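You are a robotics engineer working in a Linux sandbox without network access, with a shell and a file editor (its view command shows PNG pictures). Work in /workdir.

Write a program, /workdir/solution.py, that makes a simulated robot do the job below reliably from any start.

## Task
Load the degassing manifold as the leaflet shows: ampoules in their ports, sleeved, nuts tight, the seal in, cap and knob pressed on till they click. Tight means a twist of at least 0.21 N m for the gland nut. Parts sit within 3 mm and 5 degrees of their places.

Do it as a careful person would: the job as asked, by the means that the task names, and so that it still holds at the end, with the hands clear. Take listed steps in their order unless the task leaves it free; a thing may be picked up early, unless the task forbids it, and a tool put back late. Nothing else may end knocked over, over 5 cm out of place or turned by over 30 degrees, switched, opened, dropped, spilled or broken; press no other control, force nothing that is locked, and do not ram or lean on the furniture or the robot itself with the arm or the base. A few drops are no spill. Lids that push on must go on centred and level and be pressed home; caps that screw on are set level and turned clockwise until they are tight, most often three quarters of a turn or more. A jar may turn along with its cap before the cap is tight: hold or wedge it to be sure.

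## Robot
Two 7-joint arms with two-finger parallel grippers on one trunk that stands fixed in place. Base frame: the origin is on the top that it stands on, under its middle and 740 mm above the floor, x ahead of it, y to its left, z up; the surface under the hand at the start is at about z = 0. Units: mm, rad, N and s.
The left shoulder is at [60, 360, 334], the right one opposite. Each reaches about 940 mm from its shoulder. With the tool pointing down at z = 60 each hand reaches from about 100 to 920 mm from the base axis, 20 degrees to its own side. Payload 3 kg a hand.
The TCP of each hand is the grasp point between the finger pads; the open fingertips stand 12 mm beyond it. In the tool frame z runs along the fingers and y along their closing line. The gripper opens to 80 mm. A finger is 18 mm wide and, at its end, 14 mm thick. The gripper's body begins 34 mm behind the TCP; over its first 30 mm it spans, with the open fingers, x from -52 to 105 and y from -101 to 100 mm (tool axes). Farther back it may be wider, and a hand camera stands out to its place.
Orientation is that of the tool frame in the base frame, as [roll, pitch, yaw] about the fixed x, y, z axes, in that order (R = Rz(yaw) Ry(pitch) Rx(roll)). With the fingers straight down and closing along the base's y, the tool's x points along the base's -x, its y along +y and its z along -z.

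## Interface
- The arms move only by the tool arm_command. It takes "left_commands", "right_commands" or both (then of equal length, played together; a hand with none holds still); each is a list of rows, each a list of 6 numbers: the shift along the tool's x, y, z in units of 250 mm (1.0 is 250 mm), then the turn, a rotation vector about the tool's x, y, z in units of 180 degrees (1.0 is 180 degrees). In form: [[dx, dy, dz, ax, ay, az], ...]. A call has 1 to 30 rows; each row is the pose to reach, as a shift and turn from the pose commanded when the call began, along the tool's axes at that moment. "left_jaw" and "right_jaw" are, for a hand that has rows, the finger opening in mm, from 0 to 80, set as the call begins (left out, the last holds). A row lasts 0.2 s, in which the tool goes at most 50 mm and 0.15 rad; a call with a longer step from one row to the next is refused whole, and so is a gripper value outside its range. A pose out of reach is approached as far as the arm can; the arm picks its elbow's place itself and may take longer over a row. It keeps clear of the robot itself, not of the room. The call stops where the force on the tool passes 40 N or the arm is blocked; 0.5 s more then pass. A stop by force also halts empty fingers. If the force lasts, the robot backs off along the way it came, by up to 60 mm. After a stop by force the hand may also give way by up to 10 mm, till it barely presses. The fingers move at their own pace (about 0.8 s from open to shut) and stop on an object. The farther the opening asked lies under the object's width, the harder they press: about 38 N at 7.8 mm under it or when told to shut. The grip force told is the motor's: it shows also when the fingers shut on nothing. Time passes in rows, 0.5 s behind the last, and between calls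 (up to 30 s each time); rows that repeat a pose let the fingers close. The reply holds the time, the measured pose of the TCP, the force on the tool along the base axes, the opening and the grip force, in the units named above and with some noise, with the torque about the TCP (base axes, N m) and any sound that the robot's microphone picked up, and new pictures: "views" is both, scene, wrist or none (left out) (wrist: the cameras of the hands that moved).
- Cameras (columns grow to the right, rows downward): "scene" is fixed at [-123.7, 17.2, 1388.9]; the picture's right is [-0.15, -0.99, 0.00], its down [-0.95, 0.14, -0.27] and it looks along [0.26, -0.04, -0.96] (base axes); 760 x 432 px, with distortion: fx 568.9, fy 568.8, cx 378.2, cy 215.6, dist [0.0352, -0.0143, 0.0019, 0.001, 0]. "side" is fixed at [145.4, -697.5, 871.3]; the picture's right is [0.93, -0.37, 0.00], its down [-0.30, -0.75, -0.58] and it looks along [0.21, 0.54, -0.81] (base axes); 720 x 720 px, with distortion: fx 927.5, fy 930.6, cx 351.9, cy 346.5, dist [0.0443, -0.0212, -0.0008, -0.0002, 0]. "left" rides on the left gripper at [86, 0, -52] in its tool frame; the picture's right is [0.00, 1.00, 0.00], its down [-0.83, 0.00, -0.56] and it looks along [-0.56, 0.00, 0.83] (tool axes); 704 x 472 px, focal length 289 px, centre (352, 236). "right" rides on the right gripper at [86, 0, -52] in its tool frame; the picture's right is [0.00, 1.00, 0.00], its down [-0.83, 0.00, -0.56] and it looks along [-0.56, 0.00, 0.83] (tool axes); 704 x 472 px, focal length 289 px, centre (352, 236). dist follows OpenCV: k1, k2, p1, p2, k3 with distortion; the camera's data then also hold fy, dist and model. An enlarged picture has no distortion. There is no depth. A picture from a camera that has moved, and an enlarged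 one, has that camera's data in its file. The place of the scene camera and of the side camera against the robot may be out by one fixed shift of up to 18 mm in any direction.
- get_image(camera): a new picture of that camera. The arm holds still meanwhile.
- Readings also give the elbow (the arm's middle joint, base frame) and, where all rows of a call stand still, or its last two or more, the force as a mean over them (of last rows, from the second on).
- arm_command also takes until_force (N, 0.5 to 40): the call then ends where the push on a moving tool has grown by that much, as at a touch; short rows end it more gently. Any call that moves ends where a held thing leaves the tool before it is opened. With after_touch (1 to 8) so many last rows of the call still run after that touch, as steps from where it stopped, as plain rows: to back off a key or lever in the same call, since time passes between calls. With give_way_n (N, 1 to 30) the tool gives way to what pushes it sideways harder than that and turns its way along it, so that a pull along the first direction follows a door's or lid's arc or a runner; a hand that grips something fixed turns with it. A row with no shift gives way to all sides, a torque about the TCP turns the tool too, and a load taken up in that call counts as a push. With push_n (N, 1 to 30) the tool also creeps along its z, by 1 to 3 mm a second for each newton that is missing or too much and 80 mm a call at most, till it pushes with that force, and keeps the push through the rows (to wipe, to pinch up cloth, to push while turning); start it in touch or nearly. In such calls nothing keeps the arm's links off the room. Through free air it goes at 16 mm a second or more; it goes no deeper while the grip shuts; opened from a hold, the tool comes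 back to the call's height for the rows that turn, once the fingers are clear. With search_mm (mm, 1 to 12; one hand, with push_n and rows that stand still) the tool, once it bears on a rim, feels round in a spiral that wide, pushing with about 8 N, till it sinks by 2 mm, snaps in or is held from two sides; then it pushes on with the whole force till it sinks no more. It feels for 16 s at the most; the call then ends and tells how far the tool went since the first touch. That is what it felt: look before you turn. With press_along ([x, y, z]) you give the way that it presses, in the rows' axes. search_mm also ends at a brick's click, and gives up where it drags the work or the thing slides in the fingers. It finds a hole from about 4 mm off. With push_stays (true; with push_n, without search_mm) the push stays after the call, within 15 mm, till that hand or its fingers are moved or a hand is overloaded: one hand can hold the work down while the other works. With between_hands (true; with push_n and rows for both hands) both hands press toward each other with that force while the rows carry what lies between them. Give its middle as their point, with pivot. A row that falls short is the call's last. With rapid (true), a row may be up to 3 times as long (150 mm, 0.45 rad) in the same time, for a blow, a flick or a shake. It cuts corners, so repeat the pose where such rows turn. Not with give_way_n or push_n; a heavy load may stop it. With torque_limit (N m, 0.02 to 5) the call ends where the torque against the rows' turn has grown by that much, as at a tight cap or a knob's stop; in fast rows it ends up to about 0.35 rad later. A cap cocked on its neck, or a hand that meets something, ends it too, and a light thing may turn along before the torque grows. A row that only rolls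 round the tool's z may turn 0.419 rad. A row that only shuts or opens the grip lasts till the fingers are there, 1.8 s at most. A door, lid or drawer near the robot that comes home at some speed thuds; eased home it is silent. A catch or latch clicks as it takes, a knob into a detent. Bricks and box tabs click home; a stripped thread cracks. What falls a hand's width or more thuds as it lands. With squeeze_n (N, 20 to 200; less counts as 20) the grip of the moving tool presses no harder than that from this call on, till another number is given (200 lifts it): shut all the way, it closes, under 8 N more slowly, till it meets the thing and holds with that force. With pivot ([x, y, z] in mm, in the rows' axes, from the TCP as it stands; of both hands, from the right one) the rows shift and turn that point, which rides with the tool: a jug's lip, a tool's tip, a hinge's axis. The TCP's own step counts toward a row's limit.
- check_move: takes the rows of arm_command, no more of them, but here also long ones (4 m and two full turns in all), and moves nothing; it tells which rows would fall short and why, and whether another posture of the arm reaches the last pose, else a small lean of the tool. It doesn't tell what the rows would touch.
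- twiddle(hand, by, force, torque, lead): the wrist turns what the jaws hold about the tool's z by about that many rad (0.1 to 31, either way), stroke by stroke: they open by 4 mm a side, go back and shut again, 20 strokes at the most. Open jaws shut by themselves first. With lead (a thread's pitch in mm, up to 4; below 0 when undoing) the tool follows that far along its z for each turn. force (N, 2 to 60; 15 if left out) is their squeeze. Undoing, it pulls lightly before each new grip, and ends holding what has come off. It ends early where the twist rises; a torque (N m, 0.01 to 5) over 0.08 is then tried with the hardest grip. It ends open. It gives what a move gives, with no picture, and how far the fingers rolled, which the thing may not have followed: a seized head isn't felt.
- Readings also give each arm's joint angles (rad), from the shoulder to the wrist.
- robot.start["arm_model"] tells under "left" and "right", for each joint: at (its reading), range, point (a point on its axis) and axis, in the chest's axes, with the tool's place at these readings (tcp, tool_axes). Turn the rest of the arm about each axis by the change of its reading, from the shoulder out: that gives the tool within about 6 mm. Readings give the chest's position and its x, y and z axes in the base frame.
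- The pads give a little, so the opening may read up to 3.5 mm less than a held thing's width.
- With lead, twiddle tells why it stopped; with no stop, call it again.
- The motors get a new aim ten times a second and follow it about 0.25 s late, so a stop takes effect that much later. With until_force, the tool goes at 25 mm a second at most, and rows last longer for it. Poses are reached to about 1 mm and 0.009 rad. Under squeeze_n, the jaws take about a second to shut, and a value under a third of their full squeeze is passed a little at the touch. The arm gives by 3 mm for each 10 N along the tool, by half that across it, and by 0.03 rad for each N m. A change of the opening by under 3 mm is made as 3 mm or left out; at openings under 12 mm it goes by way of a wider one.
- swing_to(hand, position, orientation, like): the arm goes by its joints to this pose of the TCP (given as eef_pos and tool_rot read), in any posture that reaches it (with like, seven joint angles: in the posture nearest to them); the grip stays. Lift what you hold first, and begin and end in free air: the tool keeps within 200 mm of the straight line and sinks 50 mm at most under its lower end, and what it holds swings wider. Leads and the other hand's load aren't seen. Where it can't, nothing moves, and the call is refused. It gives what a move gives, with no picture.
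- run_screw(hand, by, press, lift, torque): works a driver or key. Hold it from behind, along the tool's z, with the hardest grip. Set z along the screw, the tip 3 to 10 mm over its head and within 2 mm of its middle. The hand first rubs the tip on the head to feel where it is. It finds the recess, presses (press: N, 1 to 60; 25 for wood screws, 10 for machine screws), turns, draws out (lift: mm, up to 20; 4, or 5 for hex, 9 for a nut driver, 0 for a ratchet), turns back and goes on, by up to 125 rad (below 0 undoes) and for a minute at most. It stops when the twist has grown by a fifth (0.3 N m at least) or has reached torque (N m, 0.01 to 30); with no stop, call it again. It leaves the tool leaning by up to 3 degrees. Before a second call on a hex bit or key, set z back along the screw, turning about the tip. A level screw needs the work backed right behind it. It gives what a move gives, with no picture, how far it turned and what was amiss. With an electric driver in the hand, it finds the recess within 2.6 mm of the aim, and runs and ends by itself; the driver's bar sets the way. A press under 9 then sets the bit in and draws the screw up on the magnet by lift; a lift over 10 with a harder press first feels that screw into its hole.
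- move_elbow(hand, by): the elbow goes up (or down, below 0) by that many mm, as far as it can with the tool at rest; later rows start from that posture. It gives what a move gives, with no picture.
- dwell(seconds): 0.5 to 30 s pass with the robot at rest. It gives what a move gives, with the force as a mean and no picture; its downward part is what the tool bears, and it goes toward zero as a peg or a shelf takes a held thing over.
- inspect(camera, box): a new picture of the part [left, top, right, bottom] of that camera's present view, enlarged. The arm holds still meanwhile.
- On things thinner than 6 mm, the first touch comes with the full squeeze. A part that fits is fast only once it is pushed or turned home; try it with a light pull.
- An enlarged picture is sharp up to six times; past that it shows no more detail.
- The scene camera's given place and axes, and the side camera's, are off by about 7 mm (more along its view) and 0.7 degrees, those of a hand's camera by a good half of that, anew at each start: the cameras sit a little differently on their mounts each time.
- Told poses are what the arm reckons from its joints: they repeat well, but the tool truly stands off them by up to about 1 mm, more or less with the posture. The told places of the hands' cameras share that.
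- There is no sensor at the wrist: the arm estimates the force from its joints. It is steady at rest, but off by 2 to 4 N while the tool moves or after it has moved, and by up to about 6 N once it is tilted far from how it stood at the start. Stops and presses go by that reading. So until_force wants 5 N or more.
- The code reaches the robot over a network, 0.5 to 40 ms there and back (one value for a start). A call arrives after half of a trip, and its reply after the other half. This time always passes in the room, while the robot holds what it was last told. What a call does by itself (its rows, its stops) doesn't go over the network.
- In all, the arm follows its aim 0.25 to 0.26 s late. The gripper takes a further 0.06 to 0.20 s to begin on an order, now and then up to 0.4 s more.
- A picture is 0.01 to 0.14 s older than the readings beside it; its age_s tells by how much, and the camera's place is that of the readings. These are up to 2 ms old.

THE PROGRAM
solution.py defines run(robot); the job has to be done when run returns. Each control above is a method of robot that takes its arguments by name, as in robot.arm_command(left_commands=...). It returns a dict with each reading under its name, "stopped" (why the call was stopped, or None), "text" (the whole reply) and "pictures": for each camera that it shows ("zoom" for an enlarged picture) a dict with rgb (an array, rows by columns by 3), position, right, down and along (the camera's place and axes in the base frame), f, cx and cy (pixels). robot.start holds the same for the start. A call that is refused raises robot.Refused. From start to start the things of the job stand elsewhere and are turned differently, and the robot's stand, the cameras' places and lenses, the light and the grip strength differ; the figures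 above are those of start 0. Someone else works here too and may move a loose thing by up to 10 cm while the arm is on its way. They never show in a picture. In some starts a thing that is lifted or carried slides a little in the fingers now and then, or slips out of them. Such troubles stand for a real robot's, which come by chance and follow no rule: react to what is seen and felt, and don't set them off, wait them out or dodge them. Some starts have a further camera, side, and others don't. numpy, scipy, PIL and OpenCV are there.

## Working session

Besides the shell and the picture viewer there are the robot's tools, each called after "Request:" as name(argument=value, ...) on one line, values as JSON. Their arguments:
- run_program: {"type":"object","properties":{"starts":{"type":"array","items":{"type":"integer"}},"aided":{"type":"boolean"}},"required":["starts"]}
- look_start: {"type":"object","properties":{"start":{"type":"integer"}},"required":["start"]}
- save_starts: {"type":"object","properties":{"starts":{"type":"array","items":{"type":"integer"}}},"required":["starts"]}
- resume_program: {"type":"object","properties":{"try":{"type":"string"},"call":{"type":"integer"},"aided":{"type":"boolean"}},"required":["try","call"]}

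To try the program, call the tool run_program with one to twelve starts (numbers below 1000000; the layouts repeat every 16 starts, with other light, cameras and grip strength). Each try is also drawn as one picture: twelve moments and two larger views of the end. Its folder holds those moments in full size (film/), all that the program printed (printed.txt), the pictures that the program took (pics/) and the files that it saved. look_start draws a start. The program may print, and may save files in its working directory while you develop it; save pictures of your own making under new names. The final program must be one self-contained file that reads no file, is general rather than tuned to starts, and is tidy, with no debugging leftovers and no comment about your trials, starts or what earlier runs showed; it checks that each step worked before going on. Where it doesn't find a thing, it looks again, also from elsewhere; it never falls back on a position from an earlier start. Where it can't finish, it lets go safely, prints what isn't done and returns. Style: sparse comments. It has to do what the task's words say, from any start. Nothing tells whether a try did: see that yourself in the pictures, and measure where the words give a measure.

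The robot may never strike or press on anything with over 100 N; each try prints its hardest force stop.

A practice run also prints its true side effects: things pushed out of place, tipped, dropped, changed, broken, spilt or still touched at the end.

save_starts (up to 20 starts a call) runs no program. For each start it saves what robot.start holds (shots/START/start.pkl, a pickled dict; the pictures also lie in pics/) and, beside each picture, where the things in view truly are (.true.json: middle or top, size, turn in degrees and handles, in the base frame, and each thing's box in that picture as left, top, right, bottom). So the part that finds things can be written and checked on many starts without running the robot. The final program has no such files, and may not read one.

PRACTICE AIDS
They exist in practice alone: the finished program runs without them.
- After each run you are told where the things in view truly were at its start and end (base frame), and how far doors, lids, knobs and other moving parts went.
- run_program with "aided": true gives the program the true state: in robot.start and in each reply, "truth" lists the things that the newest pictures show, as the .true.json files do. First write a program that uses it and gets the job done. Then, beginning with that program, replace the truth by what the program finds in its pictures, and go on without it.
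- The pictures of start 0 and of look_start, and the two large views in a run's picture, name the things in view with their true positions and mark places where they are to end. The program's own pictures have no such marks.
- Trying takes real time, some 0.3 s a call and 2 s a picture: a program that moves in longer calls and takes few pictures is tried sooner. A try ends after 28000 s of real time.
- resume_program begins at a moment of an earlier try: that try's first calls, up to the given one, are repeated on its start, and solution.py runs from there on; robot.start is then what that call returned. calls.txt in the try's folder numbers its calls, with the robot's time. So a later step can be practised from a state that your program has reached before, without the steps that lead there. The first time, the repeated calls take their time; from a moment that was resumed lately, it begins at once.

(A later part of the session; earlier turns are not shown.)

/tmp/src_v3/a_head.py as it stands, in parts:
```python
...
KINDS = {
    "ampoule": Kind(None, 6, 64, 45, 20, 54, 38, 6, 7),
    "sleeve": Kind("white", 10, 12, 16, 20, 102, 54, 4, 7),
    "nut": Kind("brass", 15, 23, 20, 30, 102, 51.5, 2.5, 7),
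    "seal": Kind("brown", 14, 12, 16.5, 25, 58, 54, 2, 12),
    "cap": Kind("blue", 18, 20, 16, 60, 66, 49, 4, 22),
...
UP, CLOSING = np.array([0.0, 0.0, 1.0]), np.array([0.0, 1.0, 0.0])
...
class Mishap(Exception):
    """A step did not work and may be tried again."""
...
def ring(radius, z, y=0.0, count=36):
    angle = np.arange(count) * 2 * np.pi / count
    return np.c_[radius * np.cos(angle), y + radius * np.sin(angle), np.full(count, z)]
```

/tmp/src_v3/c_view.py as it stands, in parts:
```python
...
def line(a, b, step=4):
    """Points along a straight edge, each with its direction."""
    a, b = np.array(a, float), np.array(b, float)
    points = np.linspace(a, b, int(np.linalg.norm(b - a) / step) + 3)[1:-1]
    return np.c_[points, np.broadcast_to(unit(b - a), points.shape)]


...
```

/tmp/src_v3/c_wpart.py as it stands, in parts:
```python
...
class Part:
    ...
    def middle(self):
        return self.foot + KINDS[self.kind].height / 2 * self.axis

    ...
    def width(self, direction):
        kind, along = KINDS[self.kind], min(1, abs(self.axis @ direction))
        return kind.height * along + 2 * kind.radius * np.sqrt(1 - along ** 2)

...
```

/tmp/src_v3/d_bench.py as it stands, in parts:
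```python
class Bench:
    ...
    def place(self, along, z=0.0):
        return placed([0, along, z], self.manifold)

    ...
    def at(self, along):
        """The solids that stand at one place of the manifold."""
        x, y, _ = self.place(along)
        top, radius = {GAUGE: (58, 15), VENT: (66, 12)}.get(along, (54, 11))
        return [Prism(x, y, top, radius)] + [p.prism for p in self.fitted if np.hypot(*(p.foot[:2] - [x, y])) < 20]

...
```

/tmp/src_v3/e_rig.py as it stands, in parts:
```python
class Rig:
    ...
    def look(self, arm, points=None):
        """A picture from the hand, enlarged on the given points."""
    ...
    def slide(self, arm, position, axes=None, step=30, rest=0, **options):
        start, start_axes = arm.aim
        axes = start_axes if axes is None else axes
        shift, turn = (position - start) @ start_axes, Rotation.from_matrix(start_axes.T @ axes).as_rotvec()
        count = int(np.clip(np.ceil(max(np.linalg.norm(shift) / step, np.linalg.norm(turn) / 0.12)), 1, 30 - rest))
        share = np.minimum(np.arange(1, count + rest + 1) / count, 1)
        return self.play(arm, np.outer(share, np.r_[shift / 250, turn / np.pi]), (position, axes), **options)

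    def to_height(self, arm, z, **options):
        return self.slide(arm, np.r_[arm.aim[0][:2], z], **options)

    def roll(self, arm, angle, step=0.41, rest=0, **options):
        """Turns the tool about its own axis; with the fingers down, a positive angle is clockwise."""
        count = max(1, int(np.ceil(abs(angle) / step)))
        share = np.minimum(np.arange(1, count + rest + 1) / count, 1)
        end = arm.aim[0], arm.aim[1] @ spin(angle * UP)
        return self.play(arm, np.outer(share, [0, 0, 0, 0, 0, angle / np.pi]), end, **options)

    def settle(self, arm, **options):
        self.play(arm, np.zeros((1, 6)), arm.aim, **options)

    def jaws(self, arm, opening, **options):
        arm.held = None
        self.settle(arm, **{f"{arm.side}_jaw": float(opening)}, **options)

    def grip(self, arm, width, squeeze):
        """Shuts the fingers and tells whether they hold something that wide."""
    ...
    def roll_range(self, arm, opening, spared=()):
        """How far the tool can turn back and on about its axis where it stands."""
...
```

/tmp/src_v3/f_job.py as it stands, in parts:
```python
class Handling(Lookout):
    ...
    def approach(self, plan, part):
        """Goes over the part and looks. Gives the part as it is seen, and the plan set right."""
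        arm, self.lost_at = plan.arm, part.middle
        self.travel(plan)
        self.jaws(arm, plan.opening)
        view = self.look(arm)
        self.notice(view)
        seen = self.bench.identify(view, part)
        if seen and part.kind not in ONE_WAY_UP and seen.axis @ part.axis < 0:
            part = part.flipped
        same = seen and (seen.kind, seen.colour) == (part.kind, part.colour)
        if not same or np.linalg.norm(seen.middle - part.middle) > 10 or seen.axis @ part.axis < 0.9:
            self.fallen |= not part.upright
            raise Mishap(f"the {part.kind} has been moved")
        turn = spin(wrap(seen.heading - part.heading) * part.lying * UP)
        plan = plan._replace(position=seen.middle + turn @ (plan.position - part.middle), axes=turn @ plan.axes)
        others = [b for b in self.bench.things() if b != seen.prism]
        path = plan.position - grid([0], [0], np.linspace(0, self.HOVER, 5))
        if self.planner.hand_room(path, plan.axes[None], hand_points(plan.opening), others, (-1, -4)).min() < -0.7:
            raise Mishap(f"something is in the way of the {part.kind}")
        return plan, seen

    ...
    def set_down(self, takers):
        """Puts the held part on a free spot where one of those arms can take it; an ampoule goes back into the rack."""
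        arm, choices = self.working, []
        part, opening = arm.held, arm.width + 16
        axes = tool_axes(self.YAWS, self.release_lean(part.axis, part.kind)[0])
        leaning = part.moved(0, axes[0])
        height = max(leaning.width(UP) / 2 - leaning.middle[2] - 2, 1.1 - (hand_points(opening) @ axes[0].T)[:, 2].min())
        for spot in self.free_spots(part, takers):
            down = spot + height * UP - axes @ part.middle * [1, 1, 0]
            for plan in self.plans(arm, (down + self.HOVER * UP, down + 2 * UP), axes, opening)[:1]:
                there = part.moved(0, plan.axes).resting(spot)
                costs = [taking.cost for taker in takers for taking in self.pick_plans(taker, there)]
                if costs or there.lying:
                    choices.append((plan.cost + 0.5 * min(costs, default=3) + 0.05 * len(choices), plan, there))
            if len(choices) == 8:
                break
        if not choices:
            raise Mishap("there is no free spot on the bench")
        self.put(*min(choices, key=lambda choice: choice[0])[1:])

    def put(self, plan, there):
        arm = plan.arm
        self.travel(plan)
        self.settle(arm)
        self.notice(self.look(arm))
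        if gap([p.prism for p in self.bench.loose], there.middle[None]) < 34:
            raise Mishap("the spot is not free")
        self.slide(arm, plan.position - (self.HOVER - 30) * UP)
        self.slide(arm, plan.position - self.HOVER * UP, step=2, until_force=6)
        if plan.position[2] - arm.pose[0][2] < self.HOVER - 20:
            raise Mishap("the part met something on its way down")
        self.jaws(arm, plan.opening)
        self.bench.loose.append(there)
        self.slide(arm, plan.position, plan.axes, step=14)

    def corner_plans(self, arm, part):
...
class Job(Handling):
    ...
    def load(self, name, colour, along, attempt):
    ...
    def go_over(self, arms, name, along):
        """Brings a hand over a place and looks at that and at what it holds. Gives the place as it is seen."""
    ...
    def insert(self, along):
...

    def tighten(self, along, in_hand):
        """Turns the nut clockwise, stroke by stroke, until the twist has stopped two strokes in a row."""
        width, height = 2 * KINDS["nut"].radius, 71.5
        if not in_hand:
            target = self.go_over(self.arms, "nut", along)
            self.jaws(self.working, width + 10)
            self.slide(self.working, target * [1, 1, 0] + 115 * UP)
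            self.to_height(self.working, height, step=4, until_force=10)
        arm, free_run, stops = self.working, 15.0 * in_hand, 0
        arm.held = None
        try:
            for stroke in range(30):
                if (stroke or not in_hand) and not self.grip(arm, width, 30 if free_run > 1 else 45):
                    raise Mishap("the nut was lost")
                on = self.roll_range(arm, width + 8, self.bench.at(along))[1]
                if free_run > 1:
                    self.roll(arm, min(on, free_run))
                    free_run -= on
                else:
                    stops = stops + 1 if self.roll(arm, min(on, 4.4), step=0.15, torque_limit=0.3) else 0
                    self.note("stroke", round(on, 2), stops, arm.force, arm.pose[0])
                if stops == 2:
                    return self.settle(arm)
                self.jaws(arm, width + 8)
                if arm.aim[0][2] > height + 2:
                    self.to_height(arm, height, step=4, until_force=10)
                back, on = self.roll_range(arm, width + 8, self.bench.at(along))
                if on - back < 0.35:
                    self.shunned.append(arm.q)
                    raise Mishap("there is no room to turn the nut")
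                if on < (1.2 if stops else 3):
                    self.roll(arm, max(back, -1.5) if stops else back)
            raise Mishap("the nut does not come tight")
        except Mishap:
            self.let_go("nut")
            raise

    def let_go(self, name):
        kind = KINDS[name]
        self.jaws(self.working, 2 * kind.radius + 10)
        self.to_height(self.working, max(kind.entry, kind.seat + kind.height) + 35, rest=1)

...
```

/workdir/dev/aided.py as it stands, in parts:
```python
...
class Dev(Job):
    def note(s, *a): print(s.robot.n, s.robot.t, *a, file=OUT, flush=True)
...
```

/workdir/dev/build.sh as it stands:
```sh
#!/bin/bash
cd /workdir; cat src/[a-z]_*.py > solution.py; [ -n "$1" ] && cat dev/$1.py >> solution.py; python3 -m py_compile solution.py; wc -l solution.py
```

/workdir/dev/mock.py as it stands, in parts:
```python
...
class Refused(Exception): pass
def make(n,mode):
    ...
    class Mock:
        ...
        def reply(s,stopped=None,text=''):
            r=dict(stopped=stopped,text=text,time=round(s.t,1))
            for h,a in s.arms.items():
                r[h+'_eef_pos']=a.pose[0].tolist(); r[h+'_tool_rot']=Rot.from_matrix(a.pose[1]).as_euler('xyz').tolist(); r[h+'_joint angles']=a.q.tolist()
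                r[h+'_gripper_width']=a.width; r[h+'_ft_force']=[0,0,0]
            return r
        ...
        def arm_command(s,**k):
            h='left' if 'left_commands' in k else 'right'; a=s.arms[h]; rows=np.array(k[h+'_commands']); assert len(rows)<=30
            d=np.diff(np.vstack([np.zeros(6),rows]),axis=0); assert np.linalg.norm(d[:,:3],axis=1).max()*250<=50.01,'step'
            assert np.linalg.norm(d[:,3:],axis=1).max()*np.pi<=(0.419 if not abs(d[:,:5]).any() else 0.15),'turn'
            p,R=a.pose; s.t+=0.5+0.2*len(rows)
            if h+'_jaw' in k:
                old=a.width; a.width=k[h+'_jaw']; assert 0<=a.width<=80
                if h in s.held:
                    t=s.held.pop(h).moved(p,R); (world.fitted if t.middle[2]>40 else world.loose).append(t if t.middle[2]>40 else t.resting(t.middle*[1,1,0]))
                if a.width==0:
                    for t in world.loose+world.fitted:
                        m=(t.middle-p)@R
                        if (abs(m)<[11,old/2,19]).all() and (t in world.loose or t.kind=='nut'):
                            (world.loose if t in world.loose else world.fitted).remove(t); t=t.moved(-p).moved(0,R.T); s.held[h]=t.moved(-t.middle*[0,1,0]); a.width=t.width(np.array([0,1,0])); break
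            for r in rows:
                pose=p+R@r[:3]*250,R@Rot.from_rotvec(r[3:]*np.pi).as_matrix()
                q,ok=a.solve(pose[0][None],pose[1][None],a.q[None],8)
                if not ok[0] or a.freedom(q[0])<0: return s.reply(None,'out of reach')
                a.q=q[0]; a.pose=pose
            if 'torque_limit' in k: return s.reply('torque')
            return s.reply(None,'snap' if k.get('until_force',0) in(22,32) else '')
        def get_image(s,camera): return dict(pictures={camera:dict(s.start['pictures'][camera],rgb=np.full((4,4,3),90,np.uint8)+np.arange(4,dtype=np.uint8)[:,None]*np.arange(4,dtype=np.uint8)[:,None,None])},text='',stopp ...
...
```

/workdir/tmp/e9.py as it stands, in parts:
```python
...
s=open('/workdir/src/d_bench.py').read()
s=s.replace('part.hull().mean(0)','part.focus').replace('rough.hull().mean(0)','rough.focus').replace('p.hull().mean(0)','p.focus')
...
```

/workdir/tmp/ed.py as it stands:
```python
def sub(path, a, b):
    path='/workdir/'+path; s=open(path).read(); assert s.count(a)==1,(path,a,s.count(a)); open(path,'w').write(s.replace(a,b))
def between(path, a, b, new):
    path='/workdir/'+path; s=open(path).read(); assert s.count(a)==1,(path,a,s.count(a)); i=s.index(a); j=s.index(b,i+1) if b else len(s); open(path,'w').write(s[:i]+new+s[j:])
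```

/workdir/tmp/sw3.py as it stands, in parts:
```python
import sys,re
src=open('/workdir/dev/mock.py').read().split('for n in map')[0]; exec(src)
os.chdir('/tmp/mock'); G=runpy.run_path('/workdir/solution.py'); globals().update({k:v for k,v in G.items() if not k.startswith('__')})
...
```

Request:
resume_program(try="040_start63", call=294, aided=true)

```text
start 63: the program ran to its end; ended at 515 s after 77 calls; force stops 0; side effects: none; picture: runs/042_start63/film.png
truly, at the start (base frame, mm): green banded ampoule middle [456.0, 79.0, 32.0], turned -90.0 degrees; seal sleeve middle [411.0, 373.0, 6.0], turned 176.0 degrees; red banded ampoule middle [456.0, 163.0, 32.0], turned -90.0 degrees; seal sleeve middle [425.0, 214.0, 6.0], turned 152.0 degrees; yellow banded ampoule middle [456.0, 37.0, 32.0], turned -90.0 degrees; seal sleeve middle [343.0, 512.0, 6.0], turned -5.0 degrees; blue banded ampoule middle [456.0, 121.0, 32.0], turned -90.0 degrees; seal sleeve middle [262.0, 416.0, 6.0], turned -145.0 degrees; port seal middle [469.0, 392.0, 6.0], turned 161.0 degrees; gland nut middle [366.0, -180.0, 12.0], turned 95.0 degrees; gland nut middle [213.0, -5.0, 12.0], turned -29.0 degrees; gland nut middle [432.0, -92.0, 12.0], turned 3.0 degrees; gland nut middle [288.0, -251.0, 12.0], turned 137.0 degrees; port cap middle [188.0, 118.0, 10.0], turned -132.0 degrees; vent knob middle [528.0, -225.0, 9.0], turned 166.0 degrees; manifold leaflet middle [624.0, 99.0, 133.0], turned -90.0 degrees
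truly, at the end (base frame, mm): green banded ampoule middle [336.0, 193.0, 70.0], turned -59.0 degrees; seal sleeve middle [336.0, 67.0, 60.0], turned 132.0 degrees; red banded ampoule middle [336.0, 131.0, 70.0], turned -55.0 degrees; seal sleeve middle [336.0, 193.0, 60.0], turned 136.0 degrees; yellow banded ampoule middle [336.0, 68.0, 70.0], turned -60.0 degrees; seal sleeve middle [336.0, 6.0, 60.0], turned -109.0 degrees; blue banded ampoule middle [336.0, 7.0, 70.0], turned -60.0 degrees; seal sleeve middle [336.0, 131.0, 60.0], turned -102.0 degrees; port seal middle [469.0, 392.0, 6.0], turned 161.0 degrees; gland nut middle [366.0, -180.0, 12.0], turned 95.0 degrees; gland nut middle [336.0, 131.0, 58.0], turned -47.0 degrees; gland nut middle [336.0, 193.0, 58.0], turned 52.0 degrees; gland nut middle [288.0, -251.0, 12.0], turned 137.0 degrees; port cap middle [188.0, 118.0, 10.0], turned -132.0 degrees; vent knob middle [528.0, -225.0, 9.0], turned 166.0 degrees; degassing manifold block middle [336.0, 100.0, 33.0], turned -90.0 degrees
(-171.0, 59.0)
45 0.3 turned 0.27 Mz 0 -0.06 F 25.3 29.4 ['t hand): the torque grew by th'] (170.0, 59.0)
45 0.3 turned 1.72 Mz 0 0.13 F 24.8 29.4 ['ht hand): the torque grew by t'] (72.0, 59.0)
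45 0.3 turned 1.9 Mz 0 0.35 F 24.7 29.4 [] (-37.0, 58.0)
45 0.3 turned 1.91 Mz 0.05 0.18 F 24.8 30.4 [] (-41.0, 58.0)
45 0.3 turned 1.54 Mz 0 0.18 F 25.2 29.9 ['ht hand): the torque grew by t'] (-42.0, 58.0)
60 0.45 turned 0.97 Mz -0.15 0.19 F 24.8 29.6 ['t hand): the torque grew by th'] (-43.0, 58.0)
60 0.45 turned 1.89 Mz 0.19 0.05 F 24.2 29.6 [] (-43.0, 58.0)
80 0.45 turned 1.9 Mz 0.35 -0.01 F 24.8 30.4 [] (-44.0, 58.0)
80 0.45 turned 0.44 Mz -0.19 0.15 F 24.9 29.4 ['t hand): the torque grew by th'] (-44.0, 58.0)
80 0.6 turned 1.89 Mz 0.1 0.31 F 24.5 29.4 [] (-45.0, 58.0)
80 0.6 turned 1.9 Mz 0.25 0.25 F 24.7 30.7 [] (-45.0, 58.0)
120 0.8 turned 1.9 Mz 0.01 0.23 F 25.5 30.7 [] (-46.0, 58.0)
120 0.8 turned 1.89 Mz 0.12 0.24 F 25.6 30.7 [] (-46.0, 58.0)
200 1.2 turned 1.45 Mz 0.13 0.06 F 24.4 30.2 [] (-47.0, 58.0)
200 1.8 turned 1.44 Mz 0.03 -0.06 F 25.0 30.4 [] (-47.0, 58.0)
200 2.5 turned 1.46 Mz -0.14 -0.02 F 24.5 29.4 [] (-47.0, 58.0)
```

```bash
cd /workdir && cat > tmp/body.py <<'E'
arm=right; along=31; width=30; D={}
def nut():
    t=robot.get_image(camera='right')['truth']; t=t if isinstance(t,list) else t['things']
    t=min((x for x in t if 'gland nut' in x['name']),key=lambda x:np.linalg.norm(np.array(x['centre'][:2])-[336,131])); return t['yaw']
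def sweep(name,n=50,d=0.04):
    R=[]
    for k in range(n):
        job.roll(arm,d); r=robot.last; R.append([r['right_moment'][2],arm.width,*arm.force,arm.q[6]])
    D[name]=np.array(R); return nut()
job.roll(arm,1.0); print(nut(),sweep('free')); job.jaws(arm,38); job.roll(arm,-2.0); sweep('open'); job.roll(arm,-2.0); job.grip(arm,30,45); print(nut(),sweep('meet'))
job.jaws(arm,38); job.roll(arm,-2.0); job.grip(arm,30,45); print(nut(),sweep('tight'))
job.jaws(arm,38); pickle.dump(D,open('D.pkl','wb')); job.let_go('nut')
job.look(arm,b.place(along)+np.vstack([ring(18,45),ring(18,72)]))
E
python3 dev/resume.py 040_start63 294 tmp/body.py
```

```text
(no output)
```

Request:
resume_program(try="040_start63", call=294, aided=true)

```text
start 63: the program ran to its end; ended at 557 s after 221 calls; force stops 0; side effects: none; picture: runs/043_start63/film.png
truly, at the start (base frame, mm): green banded ampoule middle [456.0, 79.0, 32.0], turned -90.0 degrees; seal sleeve middle [411.0, 373.0, 6.0], turned 176.0 degrees; red banded ampoule middle [456.0, 163.0, 32.0], turned -90.0 degrees; seal sleeve middle [425.0, 214.0, 6.0], turned 152.0 degrees; yellow banded ampoule middle [456.0, 37.0, 32.0], turned -90.0 degrees; seal sleeve middle [343.0, 512.0, 6.0], turned -5.0 degrees; blue banded ampoule middle [456.0, 121.0, 32.0], turned -90.0 degrees; seal sleeve middle [262.0, 416.0, 6.0], turned -145.0 degrees; port seal middle [469.0, 392.0, 6.0], turned 161.0 degrees; gland nut middle [366.0, -180.0, 12.0], turned 95.0 degrees; gland nut middle [213.0, -5.0, 12.0], turned -29.0 degrees; gland nut middle [432.0, -92.0, 12.0], turned 3.0 degrees; gland nut middle [288.0, -251.0, 12.0], turned 137.0 degrees; port cap middle [188.0, 118.0, 10.0], turned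 -132.0 degrees; vent knob middle [528.0, -225.0, 9.0], turned 166.0 degrees; manifold leaflet middle [624.0, 99.0, 133.0], turned -90.0 degrees
truly, at the end (base frame, mm): green banded ampoule middle [336.0, 194.0, 70.0], turned -59.0 degrees; seal sleeve middle [337.0, 68.0, 60.0], turned 132.0 degrees; red banded ampoule middle [336.0, 131.0, 70.0], turned -55.0 degrees; seal sleeve middle [337.0, 194.0, 60.0], turned 136.0 degrees; yellow banded ampoule middle [337.0, 69.0, 70.0], turned -60.0 degrees; seal sleeve middle [336.0, 7.0, 60.0], turned -109.0 degrees; blue banded ampoule middle [336.0, 7.0, 70.0], turned -60.0 degrees; seal sleeve middle [337.0, 132.0, 60.0], turned -103.0 degrees; port seal middle [469.0, 392.0, 6.0], turned 161.0 degrees; gland nut middle [366.0, -180.0, 12.0], turned 95.0 degrees; gland nut middle [336.0, 131.0, 58.0], turned -47.0 degrees; gland nut middle [336.0, 193.0, 58.0], turned 52.0 degrees; gland nut middle [288.0, -251.0, 12.0], turned 137.0 degrees; port cap middle [188.0, 118.0, 10.0], turned -132.0 degrees; vent knob middle [528.0, -225.0, 9.0], turned 166.0 degrees; degassing manifold block middle [336.0, 100.0, 33.0], turned -90.0 degrees
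131.0 14.0
14.0 -44.0
-44.0 -47.0
```

```bash
cd /workdir && cat > tmp/pl.py <<'E'
import pickle,numpy as np,cv2,glob,sys
D=pickle.load(open(f'runs/{sys.argv[1]}/D.pkl','rb')); im=np.full((620,1000,3),255,np.uint8)
C=dict(free=(0,160,0),open=(150,150,150),meet=(255,0,0),tight=(0,0,255))
for v in (-.3,0,.21,.3,.6): cv2.line(im,(0,int(220-v*330)),(650,int(220-v*330)),(220,220,220)); cv2.putText(im,str(v),(0,int(220-v*330)),0,.4,(0,0,0))
for v in (29,30,31): cv2.line(im,(0,int(600-(v-29)*100)),(650,int(600-(v-29)*100)),(220,220,220)); cv2.putText(im,str(v),(0,int(600-(v-29)*100)),0,.4,(0,0,0))
for k,R in D.items():
    x=30+np.arange(len(R))*12
    cv2.polylines(im,[np.int32(np.c_[x,220-R[:,0]*330])],False,C[k],2)
    if k!='open': cv2.polylines(im,[np.int32(np.c_[x,600-(R[:,1]-29)*100])],False,C[k],2)
    print(k,R[:,0].mean().round(2),R[:,0].std().round(2),R[:,0].max())
p=cv2.imread(sorted(glob.glob(f'runs/{sys.argv[1]}/pics/*zoom.png'))[-1]); im[:235,650:]=cv2.resize(p,(350,235))
cv2.imwrite('tmp/a.png',im)
E
python3 tmp/pl.py 043_start63
```

```text
free 0.08 0.1 0.29
open 0.05 0.08 0.19
meet 0.17 0.14 0.46
tight 0.23 0.16 0.54
```

View /workdir/tmp/a.png

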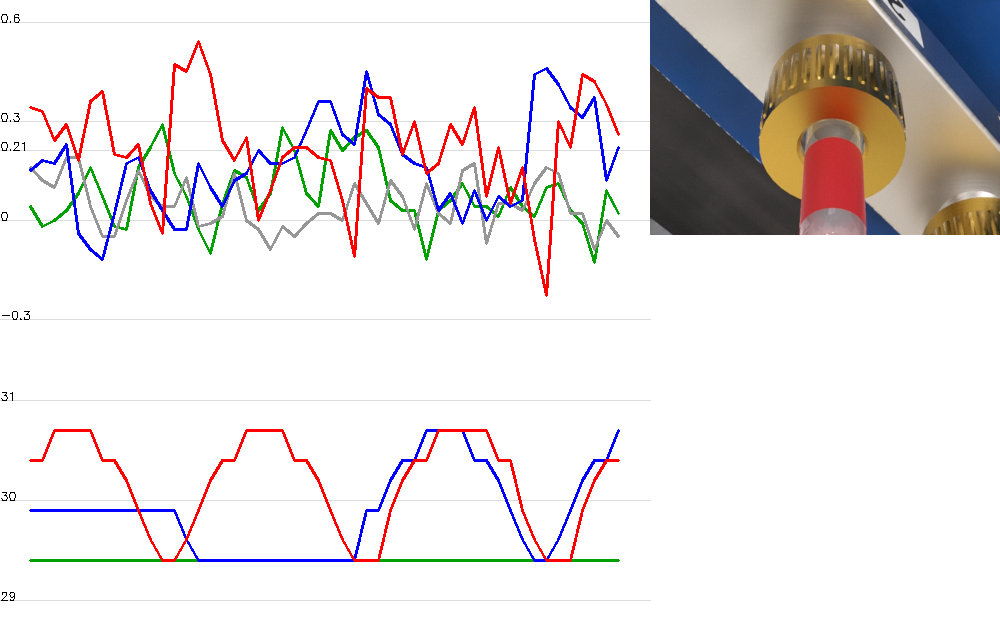

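```bash
cd /workdir && python3 - <<'E'
import sys; sys.path.insert(0,'tmp')
from ed import *
between('src/f_job.py','    def tighten(','    def let_go(','''    def tighten(self, along, in_hand):
        """Turns the nut clockwise, stroke by stroke, until it stands fast and the fingers ride over its ribs.

        That takes about twice the twist asked for, and shows in the opening more surely than in the arm's torque."""
        kind, height = KINDS["nut"], 71.5
        opening = 2 * kind.radius + 8
        if not in_hand:
            target = self.go_over(self.arms, "nut", along)
            self.jaws(self.working, opening)
            self.slide(self.working, target * [1, 1, 0] + 115 * UP)
            self.to_height(self.working, height, step=4, until_force=10)
        arm, free_run, ribs = self.working, 16.0 * in_hand, 0
        arm.held, centre = None, np.r_[arm.aim[0][:2], height]
        try:
            for stroke in range(30):
                if (stroke or not in_hand) and not self.grip(arm, 2 * kind.radius, kind.squeeze):
                    raise Mishap("the nut was lost")
                on = self.roll_range(arm, opening, self.bench.at(along))[1]
                run_down = min(on, free_run)
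                if run_down:
                    self.roll(arm, run_down)
                    free_run -= run_down
                for _ in range(int((on - run_down) / 0.39)):
                    before = arm.width
                    self.roll(arm, 0.39, step=0.2, torque_limit=1)
                    ribs += arm.width > before + 0.4
                    self.note("w", arm.width, ribs, self.robot.last[arm.side + "_moment"][2], self.robot.last[arm.side + "_finger_force"])
                    if ribs == 3:
                        return self.settle(arm)
                self.jaws(arm, opening)
                if np.linalg.norm(arm.aim[0] - centre) > 1.5:
                    self.slide(arm, centre, step=4, until_force=10)
                back, on = self.roll_range(arm, opening, self.bench.at(along))
                if on - back < 0.45:
                    self.shunned.append(arm.q)
                    raise Mishap("there is no room to turn the nut")
                self.roll(arm, back)
            raise Mishap("the nut does not come tight")
        except Mishap:
            self.let_go("nut")
            raise

''')
sub('dev/mock.py',"            if 'torque_limit' in k: return s.reply('torque')\n","            if 'torque_limit' in k: a.width=59.9-a.width if a.width!=30 else 29.4\n")
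sub('dev/mock.py',"r[h+'_ft_force']=[0,0,0]","r[h+'_ft_force']=r[h+'_moment']=[0,0,0]; r[h+'_finger_force']=0")
E
grep -n "def grip" -A12 src/e_rig.py | head -3
awk '$1>=226 && $1<=250' runs/040_start73/out.txt | cut -c1-260; awk '$1>=492 && $1<=512' runs/040_start48/out.txt | cut -c1-200 | grep -v swing;  awk '$1>=44 && $1<=75' runs/040_start56/out.txt | cut -c1-200 | grep -v swing
```

```text
85:    def grip(self, arm, width, squeeze):
86-        """Shuts the fingers and tells whether they hold something that wide."""
87-        self.jaws(arm, 0, squeeze_n=squeeze)
226 308.9 verify 0.5891354799270629
226 308.9 == load sleeve white -31 0 cpu 32.4
226 308.9 free <white sleeve [403.9 411.1   0. ] [0. 0. 1.]> <right cost 1.9 at [403. 410.  71.] z [ 0.18  0.23 -0.96] y [ 0.79 -0.61  0.  ] open 36.0>
227 312.7   swing True right [403. 410.  71.] [ 1.18  1.22 -0.04  0.87 -0.06  0.76 -2.85]
229 313.6 approach <white sleeve [403.9 411.1   0. ] [0. 0. 1.]> <white sleeve [402.9 408.8   0. ] [0. 0. 1.]> <right cost 1.9 at [402. 407.  71.] z [ 0.18  0.23 -0.96] y [ 0.79 -0.61  0.  ] open 36.0>
234 320.5 picked <white sleeve [-3.1 -0.  15.8] [ 0.29  0.   -0.96]> 20.4
235 324.1   swing True right [239. 215. 200.] [ 1.12  0.32  0.21  2.02 -0.42  0.82 -1.52]
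236 325.6   swing True right [185. 150.  70.] [ 1.19  0.43  0.18  2.24 -0.7   0.6  -0.93]
241 FORCE arm_command ['stopped in row 1 (right hand): the force on the tool passed its limit at 40 N (the readings are from after the stop); the commanded pose is now the measured one'] [184.5 150.1  15.2] [ 1.27  0.57  0.08  2.19 -0.76  0.52 -0.85] [-0.5 -0.
241 331.7 arm_command ['stopped in row 1 (right hand): the force on the tool passed its limit ']
241 331.7 MISHAP load 0 the right arm was held up
242 333.0 == load sleeve white -31 1 cpu 34.5
242 333.0 gaze [395.05 433.79  12.  ] 280 [('sleeve', 'white')]
243 334.6   swing True right [235. 166. 127.] [ 1.32  0.32 -0.04  2.25 -0.62  0.54 -1.35]
244 337.3   swing True right [360. 410. 199.] [ 1.31  0.94 -0.11  1.06 -0.27  0.89 -2.15]
246 338.0 gaze [206.32 435.63  12.  ] 280 [('sleeve', 'white')]
247 343.9   swing True right [272. 397. 199.] [1.15 0.96 0.11 0.96 0.33 1.23 1.47]
250 347.2   swing True right [228. 274. 185.] [1.23 0.49 0.06 1.78 0.17 0.88 1.27]
494 697.6 picked <orange knob [-0.2 -0.  16.1] [-0.  0. -1.]> 29.0
499 702.1 aim <orange knob [-0.5  0.1 15.9] [-0.  0. -1.]> [ 0.03  0.21 -0.43] [-0.07 -0.03 -0.41]
500 703.8 seated [ 0.13 -0.73 64.39] [0.4 0.2 1.7] False
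500 703.8 MISHAP load 0 the knob did not go home
501 705.0 == load knob orange -155 1 cpu 33.6
505 708.5 aim <orange knob [-0.5  0.2 15.9] [-0.  0. -1.]> [-0.19  0.1  -0.4 ] [-0.49 -0.1  -0.29]
508 714.1 arm_command ['heard: snap']
508 714.1 seated [ 0.41 -1.2  51.21] [-3.9  7.2 20.5] True
511 716.6 verify 0.9177936688102126
44 59.0 picked <white sleeve [ 2.7  0.  15.5] [-0.3  -0.   -0.96]> 20.2
51 69.5 put <white sleeve [185.9 174.5   0. ] [0. 0. 1.]> <right cost 0.7 at [188. 175.  70.] z [-0.29 -0.08 -0.96] y [ 0.26 -0.97  0.  ] open 36.2>
51 69.5   again <brown seal [169.2 376.9   0. ] [0. 0. 1.]> missing []
51 69.5 gaze [169.22 376.89   6.  ] 190 []
54 77.7 MISHAP clear_corners 0 the seal is out of reach
54 77.7 free <brown seal [171.1 376.4   0. ] [0. 0. 1.]> <left cost 7.0 at [178. 377.  73.] z [-0.81 -0.11 -0.58] y [-0.13  0.99  0.  ] open 56.0>
59 87.6 approach <brown seal [171.1 376.4   0. ] [0. 0. 1.]> <brown seal [171.2 376.8   0. ] [0. 0. 1.]> <left cost 7.0 at [179. 378.  73.] z [-0.81 -0.11 -0.58] y [-0.13  0.99  0.  ] open 56.0>
64 94.3 picked <brown seal [-10.4   0.   16.8] [ 0.81 -0.   -0.58]> 26.2
71 106.3 put <brown seal [460.9 299.5   0. ] [0. 0. 1.]> <left cost 1.5 at [457. 293.  72.] z [ 0.39  0.68 -0.62] y [ 0.87 -0.5   0.  ] open 42.2>
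71 106.3 == load ampoule green 93 0 cpu 14.1
75 113.2 approach <green ampoule [455.9 -21.8   0. ] [0. 0. 1.]> <green ampoule [456.4 -21.4   0. ] [0. 0. 1.]> <right cost 2.6 at [456. -21. 100.] z [ 0.  0. -1.] y [-0.5   0.87  0.  ] open 28.0>
```

```bash
cd /workdir && python3 - <<'E'
import sys; sys.path.insert(0,'tmp')
from ed import *
sub('src/f_job.py','height = max(leaning.width(UP) / 2 - leaning.middle[2] - 2, 1.1 - (hand','height = max(leaning.width(UP) / 2 - leaning.middle[2], 1.5 - (hand')
sub('src/f_job.py','''        self.jaws(arm, plan.opening)
        self.bench.loose.append(there)
''','''        self.bench.loose.append(there)
        self.jaws(arm, plan.opening)
''')
E
cat > tmp/w.sh <<'E'
#!/bin/bash
for d in runs/$1_start*; do awk -v d=$d '/== load nut/{if(s)print substr(d,10),f,s; s=""} $3=="w"{s=s" "substr($4,2); f=$7} /== load seal/{if(s)print substr(d,10),f,s; s=""}' $d/out.txt; done
E
bash dev/build.sh log && (python3 dev/mock.py n 0 7 & python3 dev/mock.py n 9 10; wait) 2>&1 | tail
```

```text
1643 solution.py
0 True sim 759 cpu 22 mishaps 0 gazes 0 free 3 sweep 0 events 0
9 True sim 732 cpu 35 mishaps 1 gazes 0 free 6 sweep 0 events 0
7 True sim 724 cpu 35 mishaps 0 gazes 0 free 6 sweep 0 events 0
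10 True sim 1013 cpu 50 mishaps 1 gazes 0 free 9 sweep 0 events 0
```

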